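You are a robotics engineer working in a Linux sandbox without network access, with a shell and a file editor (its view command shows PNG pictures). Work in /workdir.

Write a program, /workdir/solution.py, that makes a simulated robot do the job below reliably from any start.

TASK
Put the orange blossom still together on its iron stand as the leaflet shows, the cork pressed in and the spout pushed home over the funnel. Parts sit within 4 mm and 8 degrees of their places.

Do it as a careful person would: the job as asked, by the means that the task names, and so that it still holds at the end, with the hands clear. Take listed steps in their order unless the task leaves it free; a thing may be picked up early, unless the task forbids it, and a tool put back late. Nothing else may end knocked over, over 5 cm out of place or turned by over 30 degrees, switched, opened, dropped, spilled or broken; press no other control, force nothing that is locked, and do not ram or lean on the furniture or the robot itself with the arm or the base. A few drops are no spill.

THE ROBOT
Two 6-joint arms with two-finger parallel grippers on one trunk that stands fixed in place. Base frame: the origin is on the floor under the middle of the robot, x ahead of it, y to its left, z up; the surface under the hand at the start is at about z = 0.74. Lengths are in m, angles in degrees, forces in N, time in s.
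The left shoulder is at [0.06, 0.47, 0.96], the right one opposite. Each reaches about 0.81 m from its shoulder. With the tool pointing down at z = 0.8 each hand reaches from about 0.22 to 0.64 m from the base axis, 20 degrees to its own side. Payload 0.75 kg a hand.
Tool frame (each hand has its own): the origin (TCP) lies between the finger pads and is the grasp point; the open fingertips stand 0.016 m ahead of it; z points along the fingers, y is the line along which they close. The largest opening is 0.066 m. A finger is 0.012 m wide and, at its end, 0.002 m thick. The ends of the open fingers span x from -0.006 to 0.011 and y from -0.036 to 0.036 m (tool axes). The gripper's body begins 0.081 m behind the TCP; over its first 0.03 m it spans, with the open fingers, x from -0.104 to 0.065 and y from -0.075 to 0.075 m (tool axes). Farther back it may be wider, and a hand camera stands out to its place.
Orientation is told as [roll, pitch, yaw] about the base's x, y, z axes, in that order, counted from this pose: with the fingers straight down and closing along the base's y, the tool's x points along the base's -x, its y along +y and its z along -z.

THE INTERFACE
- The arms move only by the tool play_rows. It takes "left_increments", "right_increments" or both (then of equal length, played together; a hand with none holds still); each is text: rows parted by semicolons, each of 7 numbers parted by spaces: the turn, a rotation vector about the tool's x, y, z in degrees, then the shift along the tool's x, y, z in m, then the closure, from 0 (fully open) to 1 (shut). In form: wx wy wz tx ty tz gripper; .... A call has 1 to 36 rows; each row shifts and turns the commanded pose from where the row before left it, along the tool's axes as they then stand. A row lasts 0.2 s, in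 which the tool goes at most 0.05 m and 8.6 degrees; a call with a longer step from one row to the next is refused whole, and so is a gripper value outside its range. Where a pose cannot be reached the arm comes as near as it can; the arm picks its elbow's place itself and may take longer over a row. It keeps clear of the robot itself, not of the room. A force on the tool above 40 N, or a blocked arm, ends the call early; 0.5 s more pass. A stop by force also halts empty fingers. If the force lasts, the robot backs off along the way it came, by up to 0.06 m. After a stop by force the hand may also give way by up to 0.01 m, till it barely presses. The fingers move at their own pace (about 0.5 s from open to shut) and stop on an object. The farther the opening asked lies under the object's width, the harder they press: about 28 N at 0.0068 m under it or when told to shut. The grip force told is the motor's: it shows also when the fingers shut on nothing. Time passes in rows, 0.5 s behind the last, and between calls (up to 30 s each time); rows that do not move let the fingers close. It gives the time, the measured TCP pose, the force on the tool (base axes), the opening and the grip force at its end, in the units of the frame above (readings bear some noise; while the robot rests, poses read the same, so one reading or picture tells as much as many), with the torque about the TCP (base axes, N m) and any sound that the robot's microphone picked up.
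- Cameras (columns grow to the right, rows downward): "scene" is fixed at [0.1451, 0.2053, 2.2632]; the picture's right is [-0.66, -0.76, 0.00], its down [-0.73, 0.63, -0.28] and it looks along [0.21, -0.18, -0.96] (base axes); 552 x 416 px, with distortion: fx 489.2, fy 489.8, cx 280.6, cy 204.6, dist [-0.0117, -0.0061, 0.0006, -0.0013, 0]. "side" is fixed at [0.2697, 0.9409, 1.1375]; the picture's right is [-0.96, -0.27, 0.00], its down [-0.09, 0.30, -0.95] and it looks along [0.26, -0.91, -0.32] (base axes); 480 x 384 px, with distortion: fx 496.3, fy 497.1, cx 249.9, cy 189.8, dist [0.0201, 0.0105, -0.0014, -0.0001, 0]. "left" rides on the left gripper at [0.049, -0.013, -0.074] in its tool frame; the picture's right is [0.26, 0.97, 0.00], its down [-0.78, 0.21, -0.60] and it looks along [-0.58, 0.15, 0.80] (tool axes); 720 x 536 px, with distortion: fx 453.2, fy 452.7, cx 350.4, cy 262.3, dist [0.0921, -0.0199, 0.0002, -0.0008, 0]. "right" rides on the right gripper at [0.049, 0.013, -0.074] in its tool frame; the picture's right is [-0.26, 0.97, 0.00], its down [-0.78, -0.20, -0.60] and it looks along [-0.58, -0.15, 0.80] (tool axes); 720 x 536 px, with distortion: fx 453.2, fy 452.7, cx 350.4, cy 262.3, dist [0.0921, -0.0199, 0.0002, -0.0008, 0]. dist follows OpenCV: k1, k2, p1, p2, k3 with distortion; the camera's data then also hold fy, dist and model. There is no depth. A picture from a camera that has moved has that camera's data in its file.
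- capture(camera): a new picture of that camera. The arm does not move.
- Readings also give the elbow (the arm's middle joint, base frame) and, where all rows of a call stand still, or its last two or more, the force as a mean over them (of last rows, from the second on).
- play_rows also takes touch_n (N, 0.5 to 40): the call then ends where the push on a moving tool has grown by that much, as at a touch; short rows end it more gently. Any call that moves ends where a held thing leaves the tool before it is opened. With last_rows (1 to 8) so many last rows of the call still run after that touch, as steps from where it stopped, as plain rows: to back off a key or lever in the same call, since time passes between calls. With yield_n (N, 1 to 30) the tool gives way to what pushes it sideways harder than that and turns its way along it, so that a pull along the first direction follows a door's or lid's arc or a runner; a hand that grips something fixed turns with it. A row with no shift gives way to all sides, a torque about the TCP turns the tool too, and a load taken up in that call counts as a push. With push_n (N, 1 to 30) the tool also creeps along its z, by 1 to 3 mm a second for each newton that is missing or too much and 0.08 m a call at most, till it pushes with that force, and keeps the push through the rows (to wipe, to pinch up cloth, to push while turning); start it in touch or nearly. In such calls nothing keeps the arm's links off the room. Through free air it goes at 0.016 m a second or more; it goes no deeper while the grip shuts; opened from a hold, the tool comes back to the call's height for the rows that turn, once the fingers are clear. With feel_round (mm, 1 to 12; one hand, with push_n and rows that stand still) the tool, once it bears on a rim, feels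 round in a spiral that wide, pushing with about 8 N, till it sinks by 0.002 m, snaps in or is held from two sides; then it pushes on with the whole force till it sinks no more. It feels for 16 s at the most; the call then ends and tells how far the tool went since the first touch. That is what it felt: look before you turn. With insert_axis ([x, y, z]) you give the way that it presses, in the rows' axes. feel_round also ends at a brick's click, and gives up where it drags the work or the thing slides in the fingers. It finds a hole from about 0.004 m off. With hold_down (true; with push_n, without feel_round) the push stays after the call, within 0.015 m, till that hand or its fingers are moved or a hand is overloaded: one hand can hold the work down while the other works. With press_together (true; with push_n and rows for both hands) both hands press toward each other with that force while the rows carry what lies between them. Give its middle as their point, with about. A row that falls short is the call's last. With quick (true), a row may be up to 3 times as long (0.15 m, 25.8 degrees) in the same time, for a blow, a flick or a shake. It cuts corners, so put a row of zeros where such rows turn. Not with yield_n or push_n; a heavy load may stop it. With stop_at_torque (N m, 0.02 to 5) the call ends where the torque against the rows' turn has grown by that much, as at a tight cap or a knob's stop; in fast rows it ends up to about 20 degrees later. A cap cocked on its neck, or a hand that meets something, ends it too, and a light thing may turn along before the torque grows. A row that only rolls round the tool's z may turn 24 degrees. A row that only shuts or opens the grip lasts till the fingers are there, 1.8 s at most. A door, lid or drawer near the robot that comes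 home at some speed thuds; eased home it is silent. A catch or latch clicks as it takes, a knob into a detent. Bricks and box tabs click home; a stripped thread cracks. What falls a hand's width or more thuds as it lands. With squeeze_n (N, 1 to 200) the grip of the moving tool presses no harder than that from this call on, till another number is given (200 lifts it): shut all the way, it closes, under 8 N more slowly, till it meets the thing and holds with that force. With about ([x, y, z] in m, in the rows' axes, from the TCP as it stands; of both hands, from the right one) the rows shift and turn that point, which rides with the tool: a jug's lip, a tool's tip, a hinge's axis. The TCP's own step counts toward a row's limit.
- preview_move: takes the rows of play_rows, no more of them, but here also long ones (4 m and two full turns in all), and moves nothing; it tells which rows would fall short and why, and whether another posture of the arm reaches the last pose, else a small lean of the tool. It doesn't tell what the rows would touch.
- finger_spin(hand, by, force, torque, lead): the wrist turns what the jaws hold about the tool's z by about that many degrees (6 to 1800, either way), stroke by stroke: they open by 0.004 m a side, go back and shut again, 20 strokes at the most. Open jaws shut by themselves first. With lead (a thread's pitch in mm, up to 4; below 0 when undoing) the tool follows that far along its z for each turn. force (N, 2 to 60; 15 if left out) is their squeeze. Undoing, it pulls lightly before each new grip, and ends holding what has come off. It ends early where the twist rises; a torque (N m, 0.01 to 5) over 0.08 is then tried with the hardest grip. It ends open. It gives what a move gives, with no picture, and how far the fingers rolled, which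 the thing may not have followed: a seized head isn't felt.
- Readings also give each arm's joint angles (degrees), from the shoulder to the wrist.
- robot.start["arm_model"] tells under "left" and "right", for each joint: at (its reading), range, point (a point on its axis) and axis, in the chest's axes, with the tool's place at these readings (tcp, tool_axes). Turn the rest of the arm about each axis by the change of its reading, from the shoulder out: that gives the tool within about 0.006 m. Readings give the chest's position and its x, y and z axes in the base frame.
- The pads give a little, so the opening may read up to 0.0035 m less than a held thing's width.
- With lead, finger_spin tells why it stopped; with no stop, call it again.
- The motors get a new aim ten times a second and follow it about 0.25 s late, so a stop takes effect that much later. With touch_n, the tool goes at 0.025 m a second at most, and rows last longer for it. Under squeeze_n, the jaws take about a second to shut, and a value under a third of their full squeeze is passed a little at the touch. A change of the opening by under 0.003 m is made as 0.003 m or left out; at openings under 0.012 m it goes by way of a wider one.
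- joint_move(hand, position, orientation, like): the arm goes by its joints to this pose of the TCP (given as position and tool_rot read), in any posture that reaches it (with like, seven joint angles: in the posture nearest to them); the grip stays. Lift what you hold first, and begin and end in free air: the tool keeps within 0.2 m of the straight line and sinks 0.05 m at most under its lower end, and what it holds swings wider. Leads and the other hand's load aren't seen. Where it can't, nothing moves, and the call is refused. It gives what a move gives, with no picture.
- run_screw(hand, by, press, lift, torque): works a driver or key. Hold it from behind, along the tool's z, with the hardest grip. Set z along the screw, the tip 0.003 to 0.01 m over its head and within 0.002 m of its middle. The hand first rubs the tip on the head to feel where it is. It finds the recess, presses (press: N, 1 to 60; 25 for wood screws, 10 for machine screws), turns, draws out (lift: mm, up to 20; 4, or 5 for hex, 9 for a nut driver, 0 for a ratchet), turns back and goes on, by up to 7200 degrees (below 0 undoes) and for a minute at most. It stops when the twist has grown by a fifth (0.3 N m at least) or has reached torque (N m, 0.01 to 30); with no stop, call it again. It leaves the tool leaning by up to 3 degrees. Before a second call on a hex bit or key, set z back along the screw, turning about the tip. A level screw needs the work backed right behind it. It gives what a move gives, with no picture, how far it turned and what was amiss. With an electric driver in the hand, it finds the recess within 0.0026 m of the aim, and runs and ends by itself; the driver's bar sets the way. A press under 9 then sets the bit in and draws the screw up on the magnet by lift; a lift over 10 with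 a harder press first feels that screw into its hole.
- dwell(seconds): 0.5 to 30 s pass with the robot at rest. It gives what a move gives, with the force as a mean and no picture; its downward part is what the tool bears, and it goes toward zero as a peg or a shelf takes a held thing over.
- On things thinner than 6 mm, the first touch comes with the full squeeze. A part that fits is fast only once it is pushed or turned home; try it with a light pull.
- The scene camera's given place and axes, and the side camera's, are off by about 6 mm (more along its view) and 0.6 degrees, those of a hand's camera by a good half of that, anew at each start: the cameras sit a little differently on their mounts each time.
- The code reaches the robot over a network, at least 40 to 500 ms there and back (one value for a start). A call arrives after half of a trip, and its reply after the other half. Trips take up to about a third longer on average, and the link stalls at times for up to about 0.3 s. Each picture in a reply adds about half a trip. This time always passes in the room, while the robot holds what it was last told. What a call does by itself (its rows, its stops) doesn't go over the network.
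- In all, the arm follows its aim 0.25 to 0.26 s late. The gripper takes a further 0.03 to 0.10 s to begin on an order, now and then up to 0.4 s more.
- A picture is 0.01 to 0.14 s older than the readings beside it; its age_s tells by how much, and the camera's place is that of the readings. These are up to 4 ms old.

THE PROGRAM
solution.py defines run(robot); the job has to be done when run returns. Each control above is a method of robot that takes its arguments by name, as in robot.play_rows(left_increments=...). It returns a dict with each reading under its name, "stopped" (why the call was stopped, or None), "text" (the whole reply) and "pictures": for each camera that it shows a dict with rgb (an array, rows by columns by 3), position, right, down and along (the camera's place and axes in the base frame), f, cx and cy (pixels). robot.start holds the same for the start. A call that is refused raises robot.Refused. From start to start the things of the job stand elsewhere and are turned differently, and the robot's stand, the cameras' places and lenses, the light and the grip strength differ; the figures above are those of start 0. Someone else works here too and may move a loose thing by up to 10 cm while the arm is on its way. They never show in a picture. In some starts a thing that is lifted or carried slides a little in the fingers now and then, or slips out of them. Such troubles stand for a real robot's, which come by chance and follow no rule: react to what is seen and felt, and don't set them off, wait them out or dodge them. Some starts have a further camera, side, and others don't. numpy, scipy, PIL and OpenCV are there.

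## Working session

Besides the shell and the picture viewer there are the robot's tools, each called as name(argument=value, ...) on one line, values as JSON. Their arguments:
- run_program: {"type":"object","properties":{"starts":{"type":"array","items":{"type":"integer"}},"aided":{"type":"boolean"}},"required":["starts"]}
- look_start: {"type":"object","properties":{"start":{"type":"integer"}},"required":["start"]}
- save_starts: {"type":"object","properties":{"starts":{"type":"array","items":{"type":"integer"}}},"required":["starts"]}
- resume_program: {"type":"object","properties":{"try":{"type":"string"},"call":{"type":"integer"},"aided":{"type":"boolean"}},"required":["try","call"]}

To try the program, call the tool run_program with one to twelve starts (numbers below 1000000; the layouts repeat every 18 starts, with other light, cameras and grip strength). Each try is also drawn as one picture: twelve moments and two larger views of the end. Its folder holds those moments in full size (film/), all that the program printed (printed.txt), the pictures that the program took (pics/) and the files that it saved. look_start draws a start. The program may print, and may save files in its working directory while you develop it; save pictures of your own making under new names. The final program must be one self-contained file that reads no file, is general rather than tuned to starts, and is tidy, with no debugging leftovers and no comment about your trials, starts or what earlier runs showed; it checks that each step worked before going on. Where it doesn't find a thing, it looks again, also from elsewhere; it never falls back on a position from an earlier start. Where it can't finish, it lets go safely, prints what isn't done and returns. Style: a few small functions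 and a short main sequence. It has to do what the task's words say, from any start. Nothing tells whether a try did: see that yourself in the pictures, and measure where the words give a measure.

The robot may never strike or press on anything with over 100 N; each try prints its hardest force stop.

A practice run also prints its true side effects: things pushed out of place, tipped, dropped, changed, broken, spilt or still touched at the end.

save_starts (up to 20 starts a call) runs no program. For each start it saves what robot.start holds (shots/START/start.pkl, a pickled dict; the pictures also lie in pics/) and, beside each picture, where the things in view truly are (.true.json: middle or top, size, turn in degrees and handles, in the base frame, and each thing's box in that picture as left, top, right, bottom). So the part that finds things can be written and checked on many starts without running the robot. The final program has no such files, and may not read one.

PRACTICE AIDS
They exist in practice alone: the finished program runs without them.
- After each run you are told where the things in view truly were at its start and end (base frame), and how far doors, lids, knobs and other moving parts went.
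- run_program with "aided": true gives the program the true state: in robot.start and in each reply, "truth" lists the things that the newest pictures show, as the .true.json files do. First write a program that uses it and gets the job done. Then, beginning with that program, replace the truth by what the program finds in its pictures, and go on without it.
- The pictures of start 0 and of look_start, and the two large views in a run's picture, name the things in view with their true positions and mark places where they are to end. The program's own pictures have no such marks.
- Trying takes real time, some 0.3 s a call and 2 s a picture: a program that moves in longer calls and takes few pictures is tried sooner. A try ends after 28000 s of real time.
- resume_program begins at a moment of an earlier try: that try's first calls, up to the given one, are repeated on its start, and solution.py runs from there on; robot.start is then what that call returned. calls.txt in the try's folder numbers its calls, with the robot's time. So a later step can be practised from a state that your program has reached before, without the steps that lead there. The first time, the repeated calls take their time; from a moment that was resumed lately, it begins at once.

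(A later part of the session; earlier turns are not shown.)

```bash
cd /workdir && wc -l src/*.py && cat src/a_head.py src/b_shape.py src/c0_kin.py
```

```text
   120 src/a_head.py
   160 src/b_shape.py
    76 src/c0_kin.py
    99 src/c1_parts.py
   141 src/d_things.py
   216 src/e_view.py
   141 src/f_arm.py
   236 src/g_bench.py
   161 src/h_find.py
   218 src/i_plan.py
   152 src/j_hands.py
   266 src/k_seat.py
   179 src/l_stand.py
   121 src/m_main.py
  2286 total
"""Puts the orange blossom still together on its iron stand, in the leaflet's order."""
import itertools
from collections import namedtuple

import cv2
import numpy as np
from scipy.spatial import ConvexHull, cKDTree
from scipy.spatial.distance import cdist
from scipy.spatial.transform import Rotation

TABLE = 0.74
UP = np.array([0.0, 0.0, 1.0])


class Trouble(Exception):
    """A step did not go as it should."""


class Failure(Exception):
    """A step went wrong too often to try it again."""


# ---------------------------------------------------------------- poses (4 x 4 matrices; m, degrees)

def unit(v):
    v = np.asarray(v, float)
    return v / (np.linalg.norm(v, axis=-1, keepdims=True) + 1e-12)


def norm(v):
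    return float(np.linalg.norm(v))


def wrap(degrees):
    return (degrees + 180) % 360 - 180


def pose(p=(0, 0, 0), R=np.eye(3)):
    """A pose, or an array of them."""
    T = np.zeros(np.broadcast_shapes(np.shape(p)[:-1], R.shape[:-2]) + (4, 4))
    T[..., :3, :3], T[..., :3, 3], T[..., 3, 3] = R, p, 1
    return T


def turn(axis, degrees):
    """The pose that turns about the x, y or z axis (0, 1, 2)."""
    c, s = np.cos(np.radians(degrees)), np.sin(np.radians(degrees))
    i, j = (axis + 1) % 3, (axis + 2) % 3
    T = pose(np.zeros(np.shape(degrees) + (3,)))
    T[..., i, i], T[..., i, j], T[..., j, i], T[..., j, j] = c, -s, s, c
    return T


def inv(T):
    return np.linalg.inv(T)


def apply(T, points):
    points = np.asarray(points, float)
    return points @ np.swapaxes(T[..., :3, :3], -1, -2) + (T[..., None, :3, 3] if T.ndim > 2 else T[:3, 3])


def shifted(T, by):
    return pose(T[..., :3, 3] + by, T[..., :3, :3])


def nudged(T, step):
    """T shifted by step[:3] and turned about its own origin by the rotation vector step[3:]."""
    return pose(T[:3, 3] + step[:3], cv2.Rodrigues(np.asarray(step[3:], float))[0] @ T[:3, :3])


def change(A, B):
    """The step that nudges pose A into pose B."""
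    return np.r_[B[:3, 3] - A[:3, 3], Rotation.from_matrix(B[:3, :3] @ A[:3, :3].T).as_rotvec()]


def heading(v):
    return float(np.degrees(np.arctan2(v[1], v[0])))


def level(degrees):
    return turn(2, degrees)[:3, 0]


def angle(a, b):
    return float(np.degrees(np.arccos(np.clip(unit(a) @ unit(b), -1, 1))))


def between(A, B, shares):
    """Poses on the straight way from A to B."""
    steps = np.outer(shares, change(A, B))
    return pose(A[:3, 3] + steps[:, :3], Rotation.from_rotvec(steps[:, 3:]).as_matrix() @ A[:3, :3])


def pointing(azimuth, tilt, spin=0):
    """A tool that leans from straight down towards the azimuth, its camera on the lower side unless spun."""
    return turn(2, azimuth) @ turn(1, 180 - np.asarray(tilt, float)) @ turn(2, spin)


def grid(*values):
    """All combinations of the values, as one array for each."""
    return [g.ravel() for g in np.meshgrid(*values, indexing="ij")]


def distinct(*columns):
    """The numbers of the rows that don't repeat an earlier one."""
    return np.sort(np.unique(np.c_[*columns], axis=0, return_index=True)[1])


def mm(x, y, z):
    return pose(np.stack(np.broadcast_arrays(x, y, z), -1) / 1000)


def frame(z, x=(1, 0, 0), p=(0, 0, 0)):
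    """A pose with the given z axis, its x axis as near to x as can be."""
    z = unit(z)
    y = np.cross(z, x)
    y = unit(y if norm(y) > 1e-6 else np.cross(z, (0, 1, 0)))
    return pose(p, np.c_[np.cross(y, z), y, z])


# ---------------------------------------------------------------- shapes

BACKGROUND, COPPER, BRASS, CORK, WOOD, IRON, TIN, GLASS, HAND, UNKNOWN = range(10)
# How each material differs from the table in redness, warmth and darkness: just across its outline, and all over.
LOOKS = np.array([[0, 0, 0], [.28, .46, 0], [.14, .44, 0], [.15, .31, 0], [.21, .28, .15],
                  [.04, .08, .6], [.05, .1, 0], [-.03, -.05, .03], [.03, .06, .65], [0, 0, 0]])
FILLS = np.array([[0, 0, .03], [.34, .66, .45], [.2, .57, .3], [.16, .35, .1], [.23, .34, .4],
                  [.12, .29, .8], [.06, .12, .08], [-.08, -.09, .2]])
Lathe = namedtuple("Lathe", "profile stuff at")
Prism = namedtuple("Prism", "bottom top stuff")


def lathe(profile, stuff, at=(0, 0, 0), axis=(0, 0, 1)):
    """A turned piece; its profile (radius, height in mm) runs outward, up and back in."""
    return Lathe(np.array(profile, float) / 1000, stuff, frame(axis, p=np.array(at) / 1000))


def band(radius, height, thick):
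    ring = [(radius - 1, height - thick / 2), (radius + .3, height - thick / 2), (radius + .3, height + thick / 2),
            (radius - 1, height + thick / 2)]
    return lathe(ring, BRASS)


def pipe(points, radius, stuff):
    """A bent tube through the points (mm)."""
    points = np.array(points, float)
    return [lathe([(radius, -.3), (radius, norm(b - a) + .3)], stuff, a, b - a) for a, b in zip(points, points[1:])]


def prism(outline, low, high, stuff):
    """A convex slab over an anticlockwise outline (mm)."""
    bottom, top = (np.c_[outline, np.full(len(outline), z)] / 1000 for z in (low, high))
    return Prism(bottom, top, stuff)


def rounded(corners, radius):
    """The outline that runs round anticlockwise corners at a distance."""
    corners = np.array(corners, float)
    outward = [heading(b - a) - 90 for a, b in zip(np.roll(corners, 1, 0), corners)]
    return np.array([c + radius * level(t)[:2] for c, a, b in zip(corners, outward, np.roll(outward, -1))
                     for t in np.linspace(a, a + (b - a) % 360, 5)])


def thinned(points, apart):
    return points[np.unique(np.round(points / apart), axis=0, return_index=True)[1]]


def filled(outline, steps):
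    """An outline and ever smaller copies of it, which cover what lies inside."""
    middle = outline.mean(0)
    return np.vstack([middle + share * (outline - middle) for share in np.arange(1, steps + 1) / steps])


def skin(piece):
    """Points all over a turned piece."""
    line = np.vstack([np.linspace(a, b, 2 + int(norm(b - a) / 0.005)) for a, b in zip(piece.profile, piece.profile[1:])])
    phi, i = grid(np.linspace(0, 2 * np.pi, 120), range(len(line)))
    return apply(piece.at, np.c_[line[i, 0] * np.cos(phi), line[i, 0] * np.sin(phi), line[i, 1]])


class Shape:
    """Turned pieces and convex slabs, which can be hit by rays and tell where their edges show."""

    def __init__(self, *pieces):
        self.lathes = [p for p in pieces if isinstance(p, Lathe)]
        self.prisms = [p for p in pieces if isinstance(p, Prism)]
        self.planes = []
        ridges = [np.vstack(list(self._ridges(p))) for p in self.prisms]
        self.seams = np.vstack([s for p in self.lathes for s in self._circles(p)] + ridges)
        faces = [filled(s[s[:, 2] > s[:, 2].max() - 1e-4, :3], 6) for s in ridges]
        self.skin = thinned(np.vstack([self.seams[:, :3], *map(skin, self.lathes), *faces]), 0.003)
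        self.middle = (self.seams[:, :3].min(0) + self.seams[:, :3].max(0)) / 2
        self.radius = np.linalg.norm(self.seams[:, :3] - self.middle, axis=1).max() + 0.001

    @staticmethod
    def _seam(points, tangents, before, after, convex):
        """Rows of: point, tangent, the normals on both sides, convex or not, number along the seam."""
        n = len(points)
        return np.c_[points, *(np.broadcast_to(v, (n, 3)) for v in (tangents, before, after)),
                     np.full(n, convex), np.arange(n)]

    def _circles(self, piece):
        steps = unit(np.diff(piece.profile, axis=0))
        for i, (r, z) in enumerate(piece.profile):
            a, b = steps[max(i - 1, 0)], steps[min(i, len(steps) - 1)]
            if r > 1e-4:
                phi = np.linspace(0, 2 * np.pi, int(2000 * np.pi * r), endpoint=False)
                out = np.c_[np.cos(phi), np.sin(phi), 0 * phi] @ piece.at[:3, :3].T
                axis = piece.at[:3, 2]
                yield self._seam(piece.at[:3, 3] + r * out + z * axis, np.cross(axis, out), a[1] * out - a[0] * axis,
                                 b[1] * out - b[0] * axis, a[0] * b[1] >= a[1] * b[0])

    def _ridges(self, piece):
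        bottom, top = piece.bottom, piece.top
        following = np.roll(np.arange(len(top)), -1)
        sides = unit(np.cross(bottom[following] - bottom, top - bottom))
        up = unit(np.cross(top[1] - top[0], top[2] - top[1]))
        normals = np.vstack([sides, up, -up])
        self.planes.append((normals, (normals * np.vstack([bottom, top[0], bottom[0]])).sum(1)))
        for i, j in enumerate(following):
            for a, b, m, n in ((bottom[i], bottom[j], sides[i], -up), (top[i], top[j], sides[i], up),
                               (bottom[j], top[j], sides[i], sides[j])):
                count = max(1, int(1000 * norm(b - a)))
                yield self._seam(a + np.outer((np.arange(count) + .5) / count, b - a), unit(b - a), m, n, True)

    def edges(self, eye, stride):
        """Outlines and creases as seen from eye, stride mm apart: points, tangents and outward directions."""
        s = self.seams[(self.seams[:, 13] + stride // 2) % stride == 0]
        front = [((eye - s[:, :3]) * s[:, k:k + 3]).sum(1) > 0 for k in (6, 9)]
        crease = (s[:, 6:9] * s[:, 9:12]).sum(1) < 0.6
        s = s[(front[0] != front[1]) & (s[:, 12] > 0) | front[0] & front[1] & crease]
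        found = [np.c_[s[:, :6], unit(s[:, 6:9] + s[:, 9:12])]]
        for piece in self.lathes:
            x, y, z = apply(inv(piece.at), eye)
            for a, b in zip(piece.profile, piece.profile[1:]):
                dr, dz = unit(b - a)
                cosine = (dz * a[0] + dr * (z - a[1])) / (dz * np.hypot(x, y) + 1e-12)
                count = round(1000 * norm(b - a) / stride)
                if dz > 0.02 and abs(cosine) < 1 and count:
                    line = a + np.outer((np.arange(count) + .5) / count, b - a)
                    for phi in np.arctan2(y, x) + np.arccos(cosine) * np.array([1, -1]):
                        plane = np.array([piece.at[:3, :2] @ [np.cos(phi), np.sin(phi)], piece.at[:3, 2]])
                        ways = np.r_[[dr, dz] @ plane, [dz, -dr] @ plane]
                        found.append(np.c_[piece.at[:3, 3] + line @ plane, np.tile(ways, (count, 1))])
        return np.vstack(found)

    def cast(self, eye, rays):
        """How far each unit ray from eye runs till it hits, and the material there."""
        far, stuff = np.full(len(rays), np.inf), np.zeros(len(rays), int)
        offset = self.middle - eye
        near = np.flatnonzero(offset @ offset - np.maximum(rays @ offset, 0) ** 2 < self.radius ** 2)
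        if len(near):
            hits = [(self._hit_lathe(p, eye, rays[near]), p.stuff) for p in self.lathes]
            hits += [(self._hit_prism(*planes, eye, rays[near]), p.stuff) for p, planes in zip(self.prisms, self.planes)]
            depths = np.array([h[0] for h in hits])
            far[near] = depths.min(0)
            stuff[near] = np.array([h[1] for h in hits])[depths.argmin(0)]
        return far, stuff

    @staticmethod
    def _hit_lathe(piece, eye, rays):
        o, d = apply(inv(piece.at), eye), (rays @ piece.at[:3, :3]).T[:, :, None]
        (r0, z0), (r1, z1) = piece.profile[:-1].T, piece.profile[1:].T
        z1 = np.where(abs(z1 - z0) < 1e-6, z0 + 1e-6, z1)
        slope = (r1 - r0) / (z1 - z0)
        r, dr = r0 + slope * (o[2] - z0), slope * d[2]
        a, b, c = d[0] ** 2 + d[1] ** 2 - dr ** 2, o[0] * d[0] + o[1] * d[1] - r * dr, o[0] ** 2 + o[1] ** 2 - r ** 2
        with np.errstate(all="ignore"):
            t = (-b + np.sqrt(b * b - a * c) * np.array([-1, 1])[:, None, None]) / a
            share = (o[2] + t * d[2] - z0) / (z1 - z0)
            return np.where((t > 0.005) & (share >= 0) & (share <= 1), t, np.inf).min((0, 2))

    @staticmethod
    def _hit_prism(normals, offsets, eye, rays):
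        rate = rays @ normals.T + 1e-12
        t = (offsets - normals @ eye) / rate
        enter, leave = np.where(rate < 0, t, 0).max(1), np.where(rate > 0, t, np.inf).min(1)
        return np.where(enter < leave, enter, np.inf)



# ---------------------------------------------------------------- the arms' geometry

# Joint by joint: the axis it turns about and the link that follows it.
LINKS = ((2, (0, 0, 0)), (1, (0.06, 0, 0.3)), (1, (0, 0, 0.3)), (2, (0, 0, 0)), (1, (0, 0, 0)), (2, (0, 0, 0.1998)))
UPPER_ARM, FOREARM, WRIST_TO_TCP = (norm(LINKS[i][1]) for i in (1, 2, 5))
BEND = np.degrees(np.arctan2(0.06, 0.3))
# The joint angles that are used: within the ranges, and away from a straight elbow or wrist.
LOWEST, HIGHEST = np.array([-110, -70, 24, -165, 12, -168]), np.array([110, 67, 150, 165, 122, 168])
STRONGEST = 11.1   # N m with which a shoulder still moves up


def shoulder(side):
    return np.array([0.06, 0.47 * side, 0.96])


def links(side, joints):
    """The poses of the six joints and of the tool. Side is 1 for the left arm and -1 for the right."""
    joints = np.asarray(joints, float)
    T, poses = pose(shoulder(side)), []
    for i, (axis, link) in enumerate(LINKS):
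        T = T @ turn(axis, joints[..., i] * (-side if axis == 2 else 1))
        poses.append(T)
        T = T @ pose(link)
    return np.stack([*poses, T], -3)


def joint_slopes(side, joints):
    """How the tool is nudged by a radian of each joint."""
    poses = links(side, joints)
    axes = np.array([T[:3, axis] * (-side if axis == 2 else 1) for T, (axis, _) in zip(poses, LINKS)])
    return np.c_[np.cross(axes, poses[6, :3, 3] - poses[:6, :3, 3]), axes].T


def joints_for(side, tool):
    """The joint angles for tool poses; out of reach, the elbow comes out straight."""
    x, y, z = np.moveaxis(tool[..., :3, 3] - WRIST_TO_TCP * tool[..., :3, 2] - shoulder(side), -1, 0)
    d = np.sqrt(x * x + y * y + z * z)
    swing = np.degrees(np.arctan2(y, x))
    inner = np.arccos(np.clip((UPPER_ARM ** 2 + d * d - FOREARM ** 2) / (2 * UPPER_ARM * d), -1, 1))
    lift = np.degrees(np.arctan2(np.hypot(x, y), z) - inner) - BEND
    elbow = np.degrees(np.arccos(np.clip((d * d - UPPER_ARM ** 2 - FOREARM ** 2) / (2 * UPPER_ARM * FOREARM), -1, 1))) + BEND
    M = turn(1, -lift - elbow) @ turn(2, -swing) @ tool
    wrist = np.degrees([np.arctan2(M[..., 1, 2], M[..., 0, 2]), np.arccos(np.clip(M[..., 2, 2], -1, 1)),
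                        np.arctan2(M[..., 2, 1], -M[..., 2, 0])])
    return np.stack([-side * swing, lift, elbow, -side * wrist[0], wrist[1], -side * wrist[2]], -1)


def strain(side, joints):
    """About the torque (N m) with which the shoulder holds up the arm's own weight."""
    levers = np.linalg.norm(links(side, joints)[..., :2, 3] - shoulder(side)[:2], axis=-1)
    return levers @ (0, 0, 8.6, 7.7, 0, 0, 4)


def finger(side):
    def end(x0, x1, y0, y1, z):
        return np.array([(x0, side * y0, z), (x1, side * y0, z), (x1, side * y1, z), (x0, side * y1, z)])[::side] / 1000
    return Prism(end(-30.3, 25, 8, 37.8, -65), end(-1.2, 8.9, 0, 1.5, 16.1), HAND)


def hand_balls(side, gap):
    """Balls that fill the hand, the fingers' first: rows of x, y, z in the tool's frame, radius and room wanted."""
    balls = [(*(f.top[i] + share * (f.bottom[i] - f.top[i]) + (0, way * gap / 2, 0)), 0.004 * share, 0.003 + 0.012 * share)
             for way in (1, -1) for f in [finger(way)] for i in range(4) for share in (0, .06, .14, .25, .4, .55, .7, .85, 1)]
    body = [(0, y, -96, 23) for y in range(-58, 59, 29)] + [(56, -13 * side, -83, 14), (36, -13 * side, -100, 12)]
    body += [(-82, 0, -97, 28), (-45, 0, -115, 16), (0, 0, -130, 30), (0, 0, -165, 36), (0, 0, -200, 42)]
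    return np.vstack([balls, np.c_[body, np.full(len(body), 20)] / 1000])


FINGER_BALLS = 72
FOREARM_BALLS = np.array([(0, 0, z, 0.036, 0.03) for z in np.arange(0, 0.27, 0.045)])


def camera_mount(side):
    return frame((-0.5774, 0.1528 * side, 0.802), (0.2563 * side, 0.9666, 0), (0.0487, -0.013 * side, -0.0737))
```

```bash
cd /workdir && cat src/c1_parts.py src/d_things.py
```

```text
# ---------------------------------------------------------------- the things on the table (mm)

# Grips are tool poses in a part's frame, on a place of the given width. Rests are the ways in which it
# can lie on the table, the usual one first. Its seat is its pose on its support, reached from the entry.
Kind = namedtuple("Kind", "shape rests grips width support seat entry", defaults=[None] * 5)
PAD = mm(3, 0, 8)
SEATS = (-60, 90)
CUP = (-86.2, 0, 80)


def grips(radius, heights, tilts, back=0, inward=0, rise=0):
    """Grips all round a part's axis that close along its radius, and rise by so many mm for each degree of tilt."""
    around, height, tilt, way, spin = grid(range(0, 360, 10), heights, tilts, (90, -90) if radius else (90,), (0, 180))
    ahead = np.sign(radius * way) * (tilt / 26) ** 3   # a leaning finger overlaps a wall behind its tip
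    pinch = turn(2, around) @ mm(radius, ahead, height + rise * tilt) @ turn(1, inward)
    return pinch @ pointing(way, tilt, spin) @ mm(0, 0, -back) @ inv(PAD)


def sleeve_grips():
    side, roll, tilt, spin = grid((90, -90), (-30, -15, 0, 15, 30), range(-30, 61, 10), (0, 180))
    return mm(24, 0, 0) @ turn(0, side + roll) @ pointing(180, tilt, spin) @ mm(0, 0, -4) @ inv(PAD)


def knob(low, high, top, stuff):
    return lathe([(7, low), (7, high)], stuff), lathe([(0, high), (10.7, high), (10.7, top - 1.5), (9.2, top), (0, top)], BRASS)


def seat_ring(x, outer, inner):
    profile = [(outer + .5, 4.4), (outer, 4.4), (outer, 16.8), (inner, 16.8), (inner - 2.2, 11.8), (inner - 2.2, 4.4), (inner - 2.7, 4.4)]
    return lathe(profile, IRON, (x, 0, 0))


def block(half, height):
    square = half * np.array([(-1, -1), (1, -1), (1, 1), (-1, 1)])
    return Shape(prism(square, 0, height, WOOD), lathe([(8, height), (8, height + .1), (7.9, height + .1), (7.9, height)], WOOD))


UPRIGHT = pose()
STEEP = (20, 30, 40, 50, 60)
KINDS = {
    "stand": Kind(
        Shape(prism(rounded([(-100.5, -33.9), (100.5, -17.5), (100.5, 17.5), (-100.5, 33.9)], 29.5), 0, 4.4, IRON),
              seat_ring(SEATS[0], 56.1, 53.1), seat_ring(SEATS[1], 33.5, 31)),
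        [UPRIGHT], np.vstack([mm(x, 0, 0) @ grips(r, [16.5], STEEP) for x, r in zip(SEATS, (54, 32))]), 5),
    "boiler": Kind(
        Shape(lathe([(0, 0), (47.9, 0), (47.9, 14), (58.4, 25), (68.4, 39.5), (70.5, 54.8), (65.3, 71.5), (56.3, 83.6),
                     (56.1, 100), (52.9, 100), (52.9, 90)], COPPER)),
        [UPRIGHT], grips(54.5, [91], STEEP, rise=0.1), 3.2, "stand", mm(SEATS[0], 0, 4.9), mm(0, 0, 12)),
    "pan": Kind(
        Shape(lathe([(48.3, 0), (50, 0), (50, 12), (59, 12), (64.7, 22), (64.7, 64.4), (72.7, 65), (72.7, 73), (72, 73), (70.2, 69),
                     (61, 69), (61, 16), (48.2, 16), (48.2, 0), (48.3, 0)], COPPER), band(64.7, 45.9, 2.5)),
        [UPRIGHT], grips(66.85, [67], (0, 10, 20, 30), -16, 15), 12.4, "boiler", mm(0, 0, 88), mm(0, 0, 12)),
    "sieve": Kind(
        Shape(lathe([(0, 0), (55.4, 0), (55.4, 3.4), (0, 3.4)], TIN), *knob(3.4, 16.7, 31, BRASS)),
        [UPRIGHT], grips(0, [26], (0, 10, 20, 25, 30, 35)), 21.4, "pan", mm(0, 0, 16), mm(0, 0, 57)),
    "ring": Kind(
        Shape(lathe([(61, 0), (68, 0), (68, 10), (60.2, 10), (60.2, 0), (61, 0)], CORK)),
        [UPRIGHT], grips(64.1, [14.5], STEEP), 7.8, "pan", mm(0, 0, 69), mm(0, 0, 4)),
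    "cooler": Kind(
        Shape(lathe([(0, 0), (57.1, 0), (58.3, 5.6), (58.3, 16.9), (68.9, 16.9), (68.9, 21.5), (66.1, 24.1), (66.1, 105),
                     (62.9, 105), (62.9, 30)], COPPER), band(66.1, 50.1, 2),
              lathe([(8.8, 64), (8.8, 70), (4.7, 70), (4.7, 104), (3.7, 106), (0, 106)], BRASS, (0, 0, 31.9), (1, 0, 0)),
              *pipe([(-65, 0, 47), (-80.2, 0, 47), (-84.4, 0, 48.8), (-86.2, 0, 53), (-86.2, 0, 61)], 5.9, BRASS),
              lathe([(5.9, -20), (10.4, -15), (10.4, 0), (7.3, 0), (7.3, -15), (0, -15)], BRASS, CUP)),
        [UPRIGHT], grips(64.5, [86], STEEP, rise=0.2), 3.2, "pan", mm(0, 0, 62.1), mm(0, 0, 17)),
    "cork": Kind(
        Shape(lathe([(0, 0), (5.8, 0), (7, 3.5), (7, 11.4), (11, 11.4), (11, 27), (0, 27)], CORK)),
        [mm(0, 0, 27) @ turn(0, 180), mm(0, 0, 11) @ turn(1, 90) @ mm(0, 0, -16)],
        grips(0, [15, 19], (30, 45, 60, 75, 90, 105, 120, 128, 135, 143, 150), 3), 22, "cooler", mm(*CUP) @ mm(0, 0, -10.2), mm(0, 0, 10.2)),
    "lid": Kind(
        Shape(lathe([(0, 0), (58.8, 0), (58.8, 7.1), (68, 7.1), (68, 8.8), (46, 17.4), (20, 22), (0, 24)], COPPER),
              *knob(23, 35.6, 50, COPPER)),
        [UPRIGHT], grips(0, [45], (10, *STEEP)), 21.2, "cooler", mm(0, 0, 98), mm(0, 0, 7)),
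    "bottle": Kind(
        Shape(lathe([(0, 0), (26.8, 0), (26.8, 59.8), (21.8, 73.7), (11.4, 83.6), (11.4, 104), (7.8, 104), (7.8, 83.6)], GLASS)),
        [UPRIGHT, mm(0, 0, 26.8) @ turn(1, 90) @ mm(0, 0, -50)], grips(0, [94], range(10, 81, 10)), 22.8,
        "stand", mm(SEATS[1], 0, 4.9), mm(0, 0, 12)),
    "funnel": Kind(
        Shape(lathe([(0, 0), (5.6, 0), (7, 4.1), (7, 12.7), (25.5, 35.7), (25.5, 46), (24.2, 46), (24.2, 37), (4.8, 19.7)], TIN),
              lathe([(4.8, 19), (4.8, 19.7), (0, 19.7)], GLASS)),   # the throat shows what lies under it
        [UPRIGHT, mm(0, 0, 18.8) @ turn(1, 62) @ mm(0, 0, -28)], grips(0, [41], range(10, 81, 10)), 51,
        "bottle", mm(0, 0, 86), mm(0, 0, 18)),
    "spout": Kind(
        Shape(lathe([(0, 30), (6.5, 30), (6.5, 0), (8.5, 0), (8.5, 36.6), (5, 43)], BRASS, axis=(1, 0, 0)),
              *pipe([(43, 0, 0), (65.4, 0, 0), (70.8, 0, -1.1), (75.5, 0, -4.2), (78.6, 0, -8.8), (79.7, 0, -14.3)], 5, COPPER),
              lathe([(5, 14.3), (5, 27), (0, 27)], COPPER, (79.7, 0, 0), (0, 0, -1))),
        [mm(0, 0, 8.2) @ turn(0, side) @ mm(-43, 0, 5) for side in (90, -90)], sleeve_grips(), 17,
        "cooler", mm(70, 0, 31.9), mm(36, 0, 0)),
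    "cork block": Kind(block(22, 18), [UPRIGHT]),
    "funnel block": Kind(block(25, 22), [UPRIGHT]),
}
ORDER = ("boiler", "pan", "sieve", "ring", "cooler", "cork", "lid", "bottle", "funnel", "spout")
LEFT_OF_STILL = ORDER[-3:]
STACKED = ("pan", "sieve", "ring", "cooler", "lid")
BLOCKS = ("cork block", "funnel block")
OBLONG = ("stand", "spout", *BLOCKS)
WEIGHTS = {"cooler": 4.5, "boiler": 2.5, "pan": 2.2}   # N; the others are light


# ---------------------------------------------------------------- poses that are known only so well

def spread(shift, degrees):
    """Standard deviations of a pose: mm along and degrees about three axes."""
    return np.r_[np.broadcast_to(shift, 3) / 1000, np.radians(np.broadcast_to(degrees, 3))]


class Doubt:
    """The joint covariance of all things' poses, six states for each: a Kalman filter's memory."""

    def __init__(self):
        self.P, self.things = np.zeros((0, 0)), []

    def add(self, thing):
        self.things.append(thing)
        self.P = np.pad(self.P, (0, 6))
        return slice(len(self.P) - 6, len(self.P))

    def correct(self, step):
        for thing in self.things:
            if step[thing.slot].any():
                thing.correct(step[thing.slot])

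    def save(self):
        return self.P.copy(), [(thing.parent, thing.local) for thing in self.things]

    def restore(self, saved):
        self.P = saved[0].copy()
        for thing, (parent, local) in zip(self.things, saved[1]):
            thing.parent, thing.local = parent, local


class Thing:
    """A pose that rides on its parent's, or lies in the room, perhaps with a shape."""

    round = False   # whether it looks the same however it is turned about its z axis

    def __init__(self, doubt, parent=None, local=UPRIGHT, unsure=0, shape=None):
        self.doubt, self.shape, self.slot = doubt, shape, doubt.add(self)
        self.put(parent, local, unsure)

    def put(self, parent, local, unsure):
        self.parent, self.local = parent, local
        self.loosen(unsure, kept=0)

    def loosen(self, unsure, kept=1):
        P = self.doubt.P
        P[self.slot] *= kept
        P[:, self.slot] *= kept
        P[self.slot, self.slot] += np.diag(np.broadcast_to(unsure, 6) ** 2)

    def loosen_roll(self, degrees):
        """Allows for a turn about its own x axis."""
        roll = np.r_[0, 0, 0, np.radians(degrees) * self.local[:3, 0]]
        self.doubt.P[self.slot, self.slot] += np.outer(roll, roll)

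    def correct(self, step):
        self.local = nudged(self.local, step)

    @property
    def at(self):
        return self.parent.at @ self.local if self.parent else self.local

    def own_slopes(self):
        return np.kron(np.eye(2), self.parent.at[:3, :3]) if self.parent else np.eye(6)

    def slopes(self):
        """How each state of the filter nudges this pose."""
        J = np.zeros((6, len(self.doubt.P)))
        if self.parent:
            J = self.parent.slopes()
            J[:3] += np.cross(J[3:].T, self.at[:3, 3] - self.parent.at[:3, 3]).T
        J[:, self.slot] = self.own_slopes()
        return J

    def cast(self, eye, rays):
        at = self.at
        return self.shape.cast(apply(inv(at), eye), rays @ at[:3, :3])


class Joints(Thing):
    """An arm's joints; what is unsure is how far their true angles lie off the readings."""

    def __init__(self, doubt, side):
        self.side, self.read, self.known = side, np.zeros(6), (None, None)
        super().__init__(doubt, Thing(doubt, unsure=spread(3.5, 0.1)), np.zeros(6), np.radians([1, 1, 1, 2.2, 2.2, 2.2]))

    def correct(self, step):
        self.local = self.local + np.degrees(step)

    @property
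    def angles(self):
        return self.read + self.local

    def geometry(self):
        angles = self.angles
        if not np.array_equal(angles, self.known[0]):
            self.known = angles, (links(self.side, angles)[6], joint_slopes(self.side, angles))
        return self.known[1]

    @property
    def at(self):
        return self.parent.at @ self.geometry()[0]

    def own_slopes(self):
        return self.geometry()[1]


class Part(Thing):
    """A thing on the table. It is lost while its place is not known, and may lie askew once it has fallen."""

    def __init__(self, doubt, name):
        self.name, self.kind, self.lost, self.fallen = name, KINDS[name], True, False
        self.round = name not in (*OBLONG, "cooler")
        super().__init__(doubt, shape=self.kind.shape, local=pose((0, 0, -1)))

    def skin(self):
        return apply(self.at, self.shape.skin)

    def freedom(self):
        """How far it may shift unseen: anyhow if it is held or has fallen, else only sideways."""
        steady = not self.fallen and (self.parent is None or isinstance(self.parent, Part))
        return spread((3, 3, 0), (0, 0, 2)) if steady else spread(3, 2)

    def middle(self):
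        return apply(self.at, self.shape.middle)


class Balls:
    """Rows of x, y, z and radius that can hide things from a camera."""

    def __init__(self, balls):
        self.balls = balls

    def cast(self, eye, rays):
        offset = self.balls[:, :3] - eye
        along = rays @ offset.T
        hit = (along > 0) & ((offset * offset).sum(1) - along * along < self.balls[:, 3] ** 2)
        return np.where(hit, along - self.balls[:, 3], np.inf).min(1), np.full(len(rays), UNKNOWN)
```

```bash
cd /workdir && cat src/e_view.py src/f_arm.py
```

```text
# ---------------------------------------------------------------- fitting shapes to pictures

FAIR, SURE = 0.4, 0.58   # the least agreement of edges on which a thing counts as seen again, or as found afresh
CHANCE = np.random.default_rng(0)


def tones(rgb):
    """Redness, warmth and darkness of colours."""
    r, g, b = np.moveaxis(rgb, -1, 0)
    y = (r + g) / 2
    return np.stack([(r - g) / (r + g + 20), (y - b) / (y + b + 20), -np.log((r + g + b) / 3 + 12) / 2], -1)


def sample(image, pixels):
    pixels = np.float32(pixels)
    return cv2.remap(image, pixels[..., 0], pixels[..., 1], cv2.INTER_LINEAR, borderMode=cv2.BORDER_REPLICATE)


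class View:
    """A picture without distortion, and the lens that took it."""

    def __init__(self, picture, lens):
        self.lens, self.blurred = lens, {}
        K = np.array([[picture["f"], 0, picture["cx"]], [0, picture.get("fy", picture["f"]), picture["cy"]], [0, 0, 1]])
        distortion, self.size = np.array(picture.get("dist", np.zeros(5)), float), picture["rgb"].shape[1::-1]
        self.K = cv2.getOptimalNewCameraMatrix(K, distortion, self.size, 0)[0]
        maps = cv2.initUndistortRectifyMap(K, distortion, None, self.K, self.size, cv2.CV_32FC1)
        rgb = cv2.remap(np.float32(picture["rgb"]), *maps, cv2.INTER_CUBIC, borderMode=cv2.BORDER_REPLICATE)
        self.rgb = np.maximum(cv2.GaussianBlur(rgb, (0, 0), 0.6), 0)

    @property
    def eye(self):
        return self.lens.at[:3, 3]

    def tones(self, blur):
        if blur not in self.blurred:
            self.blurred[blur] = cv2.GaussianBlur(tones(self.rgb), (0, 0), blur)
        return self.blurred[blur]

    def project(self, points):
        p = apply(inv(self.lens.at), points) @ self.K.T
        return p[..., :2] / np.maximum(p[..., 2:], 1e-3)

    def rays(self, pixels):
        return unit(np.c_[pixels, np.ones(len(pixels))] @ np.linalg.inv(self.K).T) @ self.lens.at[:3, :3].T

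    def inside(self, pixels, margin=8):
        return ((pixels > margin) & (pixels + 1 + margin < self.size)).all(-1)

    def cast(self, things, pixels):
        """Distance and material of the nearest of the things at each pixel."""
        eye, rays = self.eye, self.rays(pixels)
        far, stuff = np.array([thing.cast(eye, rays) for thing in things]).swapaxes(0, 1)
        return far.min(0), np.where(np.isfinite(far.min(0)), stuff[far.argmin(0), np.arange(len(pixels))], BACKGROUND).astype(int)


class Edges:
    """Points on the edges of a thing that a view should show, with the step of tones due at each."""

    def __init__(self, view, thing, others=(), apart=4):
        self.view, self.thing = view, thing
        eye = apply(inv(thing.at), view.eye)
        self.local = thing.shape.edges(eye, max(1, round(1000 * apart * norm(thing.shape.middle - eye) / view.K[0, 0])))
        whole = len(self.local)
        self.local = self.local[view.inside(view.project(self.points()))]
        proud = self.points() + 0.0003 * self.turned(6)
        everything = [thing, *(other for other in others if other is not thing)]
        self.local = self.local[view.cast(everything, view.project(proud))[0] > np.linalg.norm(proud - view.eye, axis=1) - 0.0005]
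        pixels, normals = self.pixels()
        before, after = view.cast(everything, np.vstack([pixels - normals, pixels + normals]))[1].reshape(2, -1)
        usable = (np.maximum(before, after) != BACKGROUND) & (np.maximum(before, after) != UNKNOWN)
        self.local, self.due = self.local[usable], (LOOKS[after] - LOOKS[before])[usable]
        self.weights = np.minimum(np.linalg.norm(self.due, axis=1) + 0.15, 0.6)
        self.length, self.share = apart * len(self.local), len(self.local) / max(whole, 1)

    def turned(self, column):
        return self.local[:, column:column + 3] @ self.thing.at[:3, :3].T

    def points(self):
        return apply(self.thing.at, self.local[:, :3])

    def pixels(self):
        """Where the points fall in the picture, and the edges' normals there."""
        points = self.points()
        pixels = self.view.project(points)
        along = unit(self.view.project(points + 1e-4 * self.turned(3)) - pixels)
        return pixels, np.c_[along[:, 1], -along[:, 0]]

    def merit(self, step):
        """How well steps of tones (points x trials x 3) match those that are due, from 0 to 1."""
        size = np.linalg.norm(self.due, axis=1)[:, None]
        matched = np.clip(np.einsum("nkc,nc->nk", step, unit(self.due)) / (0.6 * size + 1e-6), 0, 1)
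        contrast, known = (step * step).sum(2), np.minimum(size / 0.18, 1)
        return known * matched + (1 - known) * 0.8 * contrast / (contrast + 0.05 ** 2)

    def search(self, reach):
        """For each point, the steps of colour within reach pixels across its edge: where, and how fitting."""
        pixels, normals = self.pixels()
        steps = np.arange(-reach - 2, reach + 3)
        lines = pixels[:, None] + steps[:, None] * normals[:, None]
        along = np.c_[-normals[:, 1], normals[:, 0]][:, None]
        rgb = sum(sample(self.view.rgb, lines + d * along) for d in (-1.5, 0, 1.5)) / 3
        slope = np.linalg.norm(rgb[:, 2:] - rgb[:, :-2], axis=2)
        a, b, c = slope[:, :-2], slope[:, 1:-1], slope[:, 2:]
        offset = steps[2:-2] + np.clip((a - c) / (2 * (a - 2 * b + c) - 1e-6), -.5, .5)
        tone = tones(rgb)
        merit = self.merit(tone[:, 4:] - tone[:, :-4]) * (b >= a) * (b > c) * b / (b + 3)
        return pixels[:, None] + offset[..., None] * normals[:, None], merit

    def pulls(self, places, merit, width):
        """Each point's distance (pixels) to the steps found near it, and the trust in that."""
        pixels, normals = self.pixels()
        gaps = np.einsum("nkc,nc->nk", places - pixels[:, None], normals)
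        weights = merit ** 2 * np.exp(-0.5 * (gaps / width) ** 2)
        total = weights.sum(1)
        return (weights * gaps).sum(1) / (total + 1e-9), total / (total + 0.1)

    def shifts(self, reach, count):
        """The best few shifts (pixels) that lay the points on fitting steps of colour, and their scores."""
        pixels, normals = self.pixels()
        blur = max(1, round(reach / 16))
        line = np.arange(-reach, reach + 1e-6, 1.5 * blur)
        trials = np.c_[*grid(line, line)]
        before, after = (sample(self.view.tones(blur), pixels[:, None] + trials + d * blur * normals[:, None]) for d in (-1.5, 1.5))
        score = np.float32(self.weights @ self.merit(after - before) / self.weights.sum())
        peaks = np.flatnonzero(score >= cv2.dilate(score.reshape(len(line), -1), np.ones((5, 5), np.uint8)).ravel())
        return [(score[i], trials[i]) for i in peaks[np.argsort(-score[peaks])[:count]]]

    def slopes(self):
        """How each state of the filter moves each point across its edge, in pixels."""
        lens, points = self.view.lens, self.points()
        x, y, z = apply(inv(lens.at), points).T
        n = self.pixels()[1] * np.diag(self.view.K)[:2]
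        push = (np.c_[n, -(n[:, 0] * x + n[:, 1] * y) / z] / z[:, None]) @ lens.at[:3, :3].T
        twist = np.cross(self.turned(0), push)
        if self.thing.round:
            twist -= np.outer(twist @ self.thing.at[:3, 2], self.thing.at[:3, 2])
        return (np.c_[push, twist] @ self.thing.slopes()
                - np.c_[push, np.cross(points - lens.at[:3, 3], push)] @ lens.slopes())

    def vagueness(self):
        """By how many pixels the points may lie off."""
        J = self.slopes()
        return float(np.sqrt(np.percentile(((J @ self.thing.doubt.P) * J).sum(1), 90)))

    def agreement(self):
        """The share of the edges that the picture bears out."""
        return float(self.weights @ self.pulls(*self.search(3), 1.2)[1] / self.weights.sum()) if self.length else 0.0


def refine(view, thing, others, widest, shift=None, start=0):
    """Corrects all poses till the thing's edges lie on those in the picture; gives their agreement."""
    doubt = thing.doubt
    moved, P = np.zeros(len(doubt.P)) + start, doubt.P

    def pull(edges, gaps, weights):
        J = edges.slopes()
        A = (J.T * weights) @ J
        after = np.linalg.solve(np.eye(len(moved)) + doubt.P @ A, doubt.P)
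        step = after @ (J.T @ (weights * gaps) + A @ moved) - moved
        doubt.correct(step)
        moved[:] += step
        return (after + after.T) / 2

    for width in [w for w in (11, 7, 4.5, 3, 1.8, 1.1) if w <= max(widest, 1.8)]:
        edges = Edges(view, thing, others, max(4, 1.5 * width))
        if shift is not None:
            pull(edges, edges.pixels()[1] @ shift, np.full(len(edges.local), 0.02))
            edges, shift = Edges(view, thing, others, max(4, 1.5 * width)), None
        if len(edges.local) < 4:
            return 0.0
        steps = edges.search(int(2 * width + 1))
        for _ in range(3):
            gaps, trust = edges.pulls(*steps, width)
            P = pull(edges, gaps, trust / (width + 0.7) ** 2)
    surprise = moved @ np.linalg.solve(doubt.P + 1e-12 * np.eye(len(moved)), moved)
    doubt.P = P
    return edges.agreement() - 0.004 * max(0, surprise - 25)


def fits(view, thing, others, start=0):
    """Fits of a thing from where it stands and from the best shifts: the agreement of each, and the poses after it."""
    edges, doubt = Edges(view, thing, others, 7), thing.doubt
    if edges.length:
        vague, before = edges.vagueness(), doubt.save()
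        shifts = edges.shifts(min(2.5 * vague, 70), 2) if vague > 4 else []
        for widest, shift in [(min(2.5 * vague, 11), None), *((7, shift) for _, shift in shifts)]:
            doubt.restore(before)
            yield refine(view, thing, others, widest, shift, start), doubt.save()


def far_fits(view, thing, others):
    """Fits of a thing that may have shifted unseen: from where it stands, and from chance poses if it is vague."""
    doubt = thing.doubt
    thing.loosen(thing.freedom())
    vague, before = Edges(view, thing, others, 7).vagueness(), doubt.save()
    starts = CHANCE.multivariate_normal(np.zeros(len(doubt.P)), doubt.P, 10, check_valid="ignore", method="eigh")
    for start in [0 * starts[0], *starts[:len(starts) * (vague > 25)]]:
        doubt.restore(before)
        doubt.correct(start)
        yield from fits(view, thing, others, start)


def track(view, thing, others, least=FAIR):
    """Fits a thing that should be about where it is thought to be; gives the agreement of the best fit."""
    doubt = thing.doubt
    before = doubt.save()
    score, after = max(fits(view, thing, others), key=lambda fit: fit[0], default=(0, None))
    if score < SURE and after and isinstance(thing, Part):
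        doubt.restore(before)
        better = (fit for fit in far_fits(view, thing, others) if fit[0] > max(score, FAIR) + SURE - FAIR)
        score, after = max(better, key=lambda fit: fit[0], default=(score, after))
    doubt.restore(after if score > least else before)
    return score


# ---------------------------------------------------------------- the arms

WIDEST = 0.066
PLAY = np.array([0.14, 1.1, 0.5, 0.13, 0.22, 0.18])   # degrees that friction holds each joint off its command
WOBBLE = spread(1.5, 0.4)                             # what the joints' offsets leave unexplained
SLIP = spread((2.5, 0.7, 2.5), (3, 4, 3))             # how far a part may shift between the pads
DOWNWARD = np.diag([-1.0, 1, -1])                     # the tool's axes at zero roll, pitch and yaw


def read_pose(reply, name):
    R = Rotation.from_euler("xyz", reply[name + "_tool_rot"], degrees=True).as_matrix()
    return pose(reply[name + "_position"], R @ DOWNWARD)


class Arm:
    """An arm with its hand and camera. It is steered in true joint angles, with friction and sag made up for."""

    def __init__(self, doubt, name, side, reply):
        self.name, self.side, self.joints = name, side, Joints(doubt, side)
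        self.tool = Thing(doubt, self.joints, unsure=WOBBLE)
        self.lens = Thing(doubt, self.tool, camera_mount(side), spread(3, 0.3))
        self.fingers = [Thing(doubt, self.tool, shape=Shape(finger(way))) for way in (1, -1)]
        self.pad = Thing(doubt, self.tool, PAD)
        self.aim, self.sag, self.free_sag, self.slack = read_pose(reply, name), np.zeros(6), np.zeros(6), np.zeros(6)
        self.opening, self.held, self.bound = WIDEST, None, None   # bound: the pose to which it takes what it holds
        self.joints.read = joints_for(side, self.aim)
        self.read(reply)

    def read(self, reply):
        before = self.joints.at
        self.joints.read, self.gap = joints_for(self.side, read_pose(reply, self.name)), reply[self.name + "_finger_gap"]
        self.force = np.array(reply[self.name + "_contact_force"])
        step = change(before, self.joints.at)
        kept = np.exp(-norm(step[:3]) / 0.4 - norm(step[3:]) / 2)
        self.tool.local = nudged(UPRIGHT, kept * change(UPRIGHT, self.tool.local))
        self.tool.loosen(WOBBLE * np.sqrt(1 - kept ** 2), kept)
        for jaw, way in zip(self.fingers, (1, -1)):
            jaw.put(self.tool, pose((0, way * self.gap / 2, 0)), spread((0, 0.2, 0), 0))

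    def hold(self, part, grip):
        self.pad.put(self.tool, PAD, SLIP)
        part.put(self.pad, inv(grip @ PAD), 0)
        self.held, self.bound = part, self.tool.at

    def holds(self):
        """Whether the fingers stand as far apart as the held part is wide."""
        return self.held is not None and max(0.0007, self.held.kind.width / 1000 - 0.007) < self.gap < WIDEST - 0.003

    @property
    def grip(self):
        """The tool's pose in the frame of the part that it holds."""
        return inv(self.pad.local @ self.held.local)

    def solve(self, tools):
        """The joint angles that put the tool at these poses."""
        return joints_for(self.side, inv(self.joints.parent.at) @ tools @ inv(self.tool.local))

    def leeway(self, angles):
        """By how many degrees the joints keep within their limits."""
        return np.minimum(angles - LOWEST, HIGHEST - angles).min(-1)

    def reserve(self, angles, weight, place):
        """The shoulder's strength that is left with a weight at a place: 1 is enough, 0 is none."""
        lever = np.linalg.norm((place - shoulder(self.side))[..., :2], axis=-1)
        return (STRONGEST - strain(self.side, angles) - weight * lever) / 0.8

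    def balls(self, angles, gap, load=None):
        """The balls that fill hand and forearm, then points of a load: their places, radii and the room wanted."""
        poses = self.joints.parent.at @ links(self.side, angles)
        hand = hand_balls(self.side, gap)
        if load is not None:
            hand = np.vstack([hand, np.c_[load, np.zeros(len(load)), np.full(len(load), 0.012)]])
        places = np.concatenate([apply(poses[..., 6, :, :] @ self.tool.local, hand[:, :3]),
                                 apply(poses[..., 2, :, :], FOREARM_BALLS[:, :3])], -2)
        return places, *np.vstack([hand, FOREARM_BALLS])[:, 3:].T

    def bulk(self):
        """The arm as it stands, without its fingers: rows of x, y, z and radius."""
        places, radii, _ = self.balls(self.joints.angles, self.gap)
        return np.c_[places, radii][FINGER_BALLS:]

    def claim(self):
        """The room that the arm takes, now and where it is bound: rows of x, y, z and radius."""
        postures = [self.joints.angles] + ([self.solve(self.bound)] if self.held else [])
        balls = np.array([np.c_[*self.balls(angles, self.gap)[:2]] for angles in postures])
        return np.vstack([*balls[:, :FINGER_BALLS:4], *balls[:, FINGER_BALLS:]])

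    def knuckles(self):
        """The fingers' roots, which hide part of the hand's own view."""
        y = self.gap / 2 + np.arange(0.018, 0.05, 0.007)
        return np.array([(*apply(self.tool.at, (0.017, y, -0.049)), 0.012) for y in (*y, *-y)])

    def lag(self):
        return joints_for(self.side, self.aim) - self.joints.read

    def learn(self, moved):
        """Takes the sag from how far the joints trail their command after a move."""
        lag = self.lag()
        self.sag = self.sag + np.minimum(abs(moved), 1) * (lag - self.sag - PLAY * self.slack)
        self.sag = np.clip(np.clip(self.sag, lag - PLAY, lag + PLAY), -5.5, 5.5)

    def commands(self, path):
        """The poses to command for a path of joint angles."""
        commands, self.slack = [], np.clip((self.lag() - self.sag) / PLAY, -1, 1)
        for before, angles in zip([self.joints.angles, *path], path):
            self.slack = np.clip(self.slack + (angles - before) / 0.15, -1, 1)
            commands.append(angles - self.joints.local + self.sag + PLAY * self.slack)
        return links(self.side, np.array(commands))[:, 6]

    def rows(self, commands):
        rows = []
        for command in commands:
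            step = change(UPRIGHT, inv(self.aim) @ command)
            self.aim = command
            rows.append(" ".join(f"{v:.6f}" for v in (*np.degrees(step[3:]), *step[:3], 1 - self.opening / WIDEST)))
        return rows

    def distance(self, tool):
        step = change(self.tool.at, tool)
        return max(norm(step[:3]), 0.15 * norm(step[3:]))

    def line(self, tool, count):
        """Joint angles along the straight way to a pose."""
        path = self.solve(between(self.tool.at, tool, np.arange(1, count + 1) / count))
        if self.leeway(path).min() < min(-3, self.leeway(self.joints.angles) - 1):
            raise Trouble(f"a pose is out of the {self.name} arm's reach")
        return path


def in_short_steps(starts, paths):
    """Paths of poses of equal length, with more poses put in wherever a step of one is too long for a row."""
    longer = [[] for _ in paths]
    for poses in zip(*paths):
        steps = [change(a, b) for a, b in zip(starts, poses)]
        count = int(max(max(norm(s[:3]) / 0.045, np.degrees(norm(s[3:])) / 8) for s in steps)) + 1
        for path, a, b in zip(longer, starts, poses):
            path.extend(between(a, b, np.arange(1, count + 1) / count))
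        starts = poses
    return longer
```

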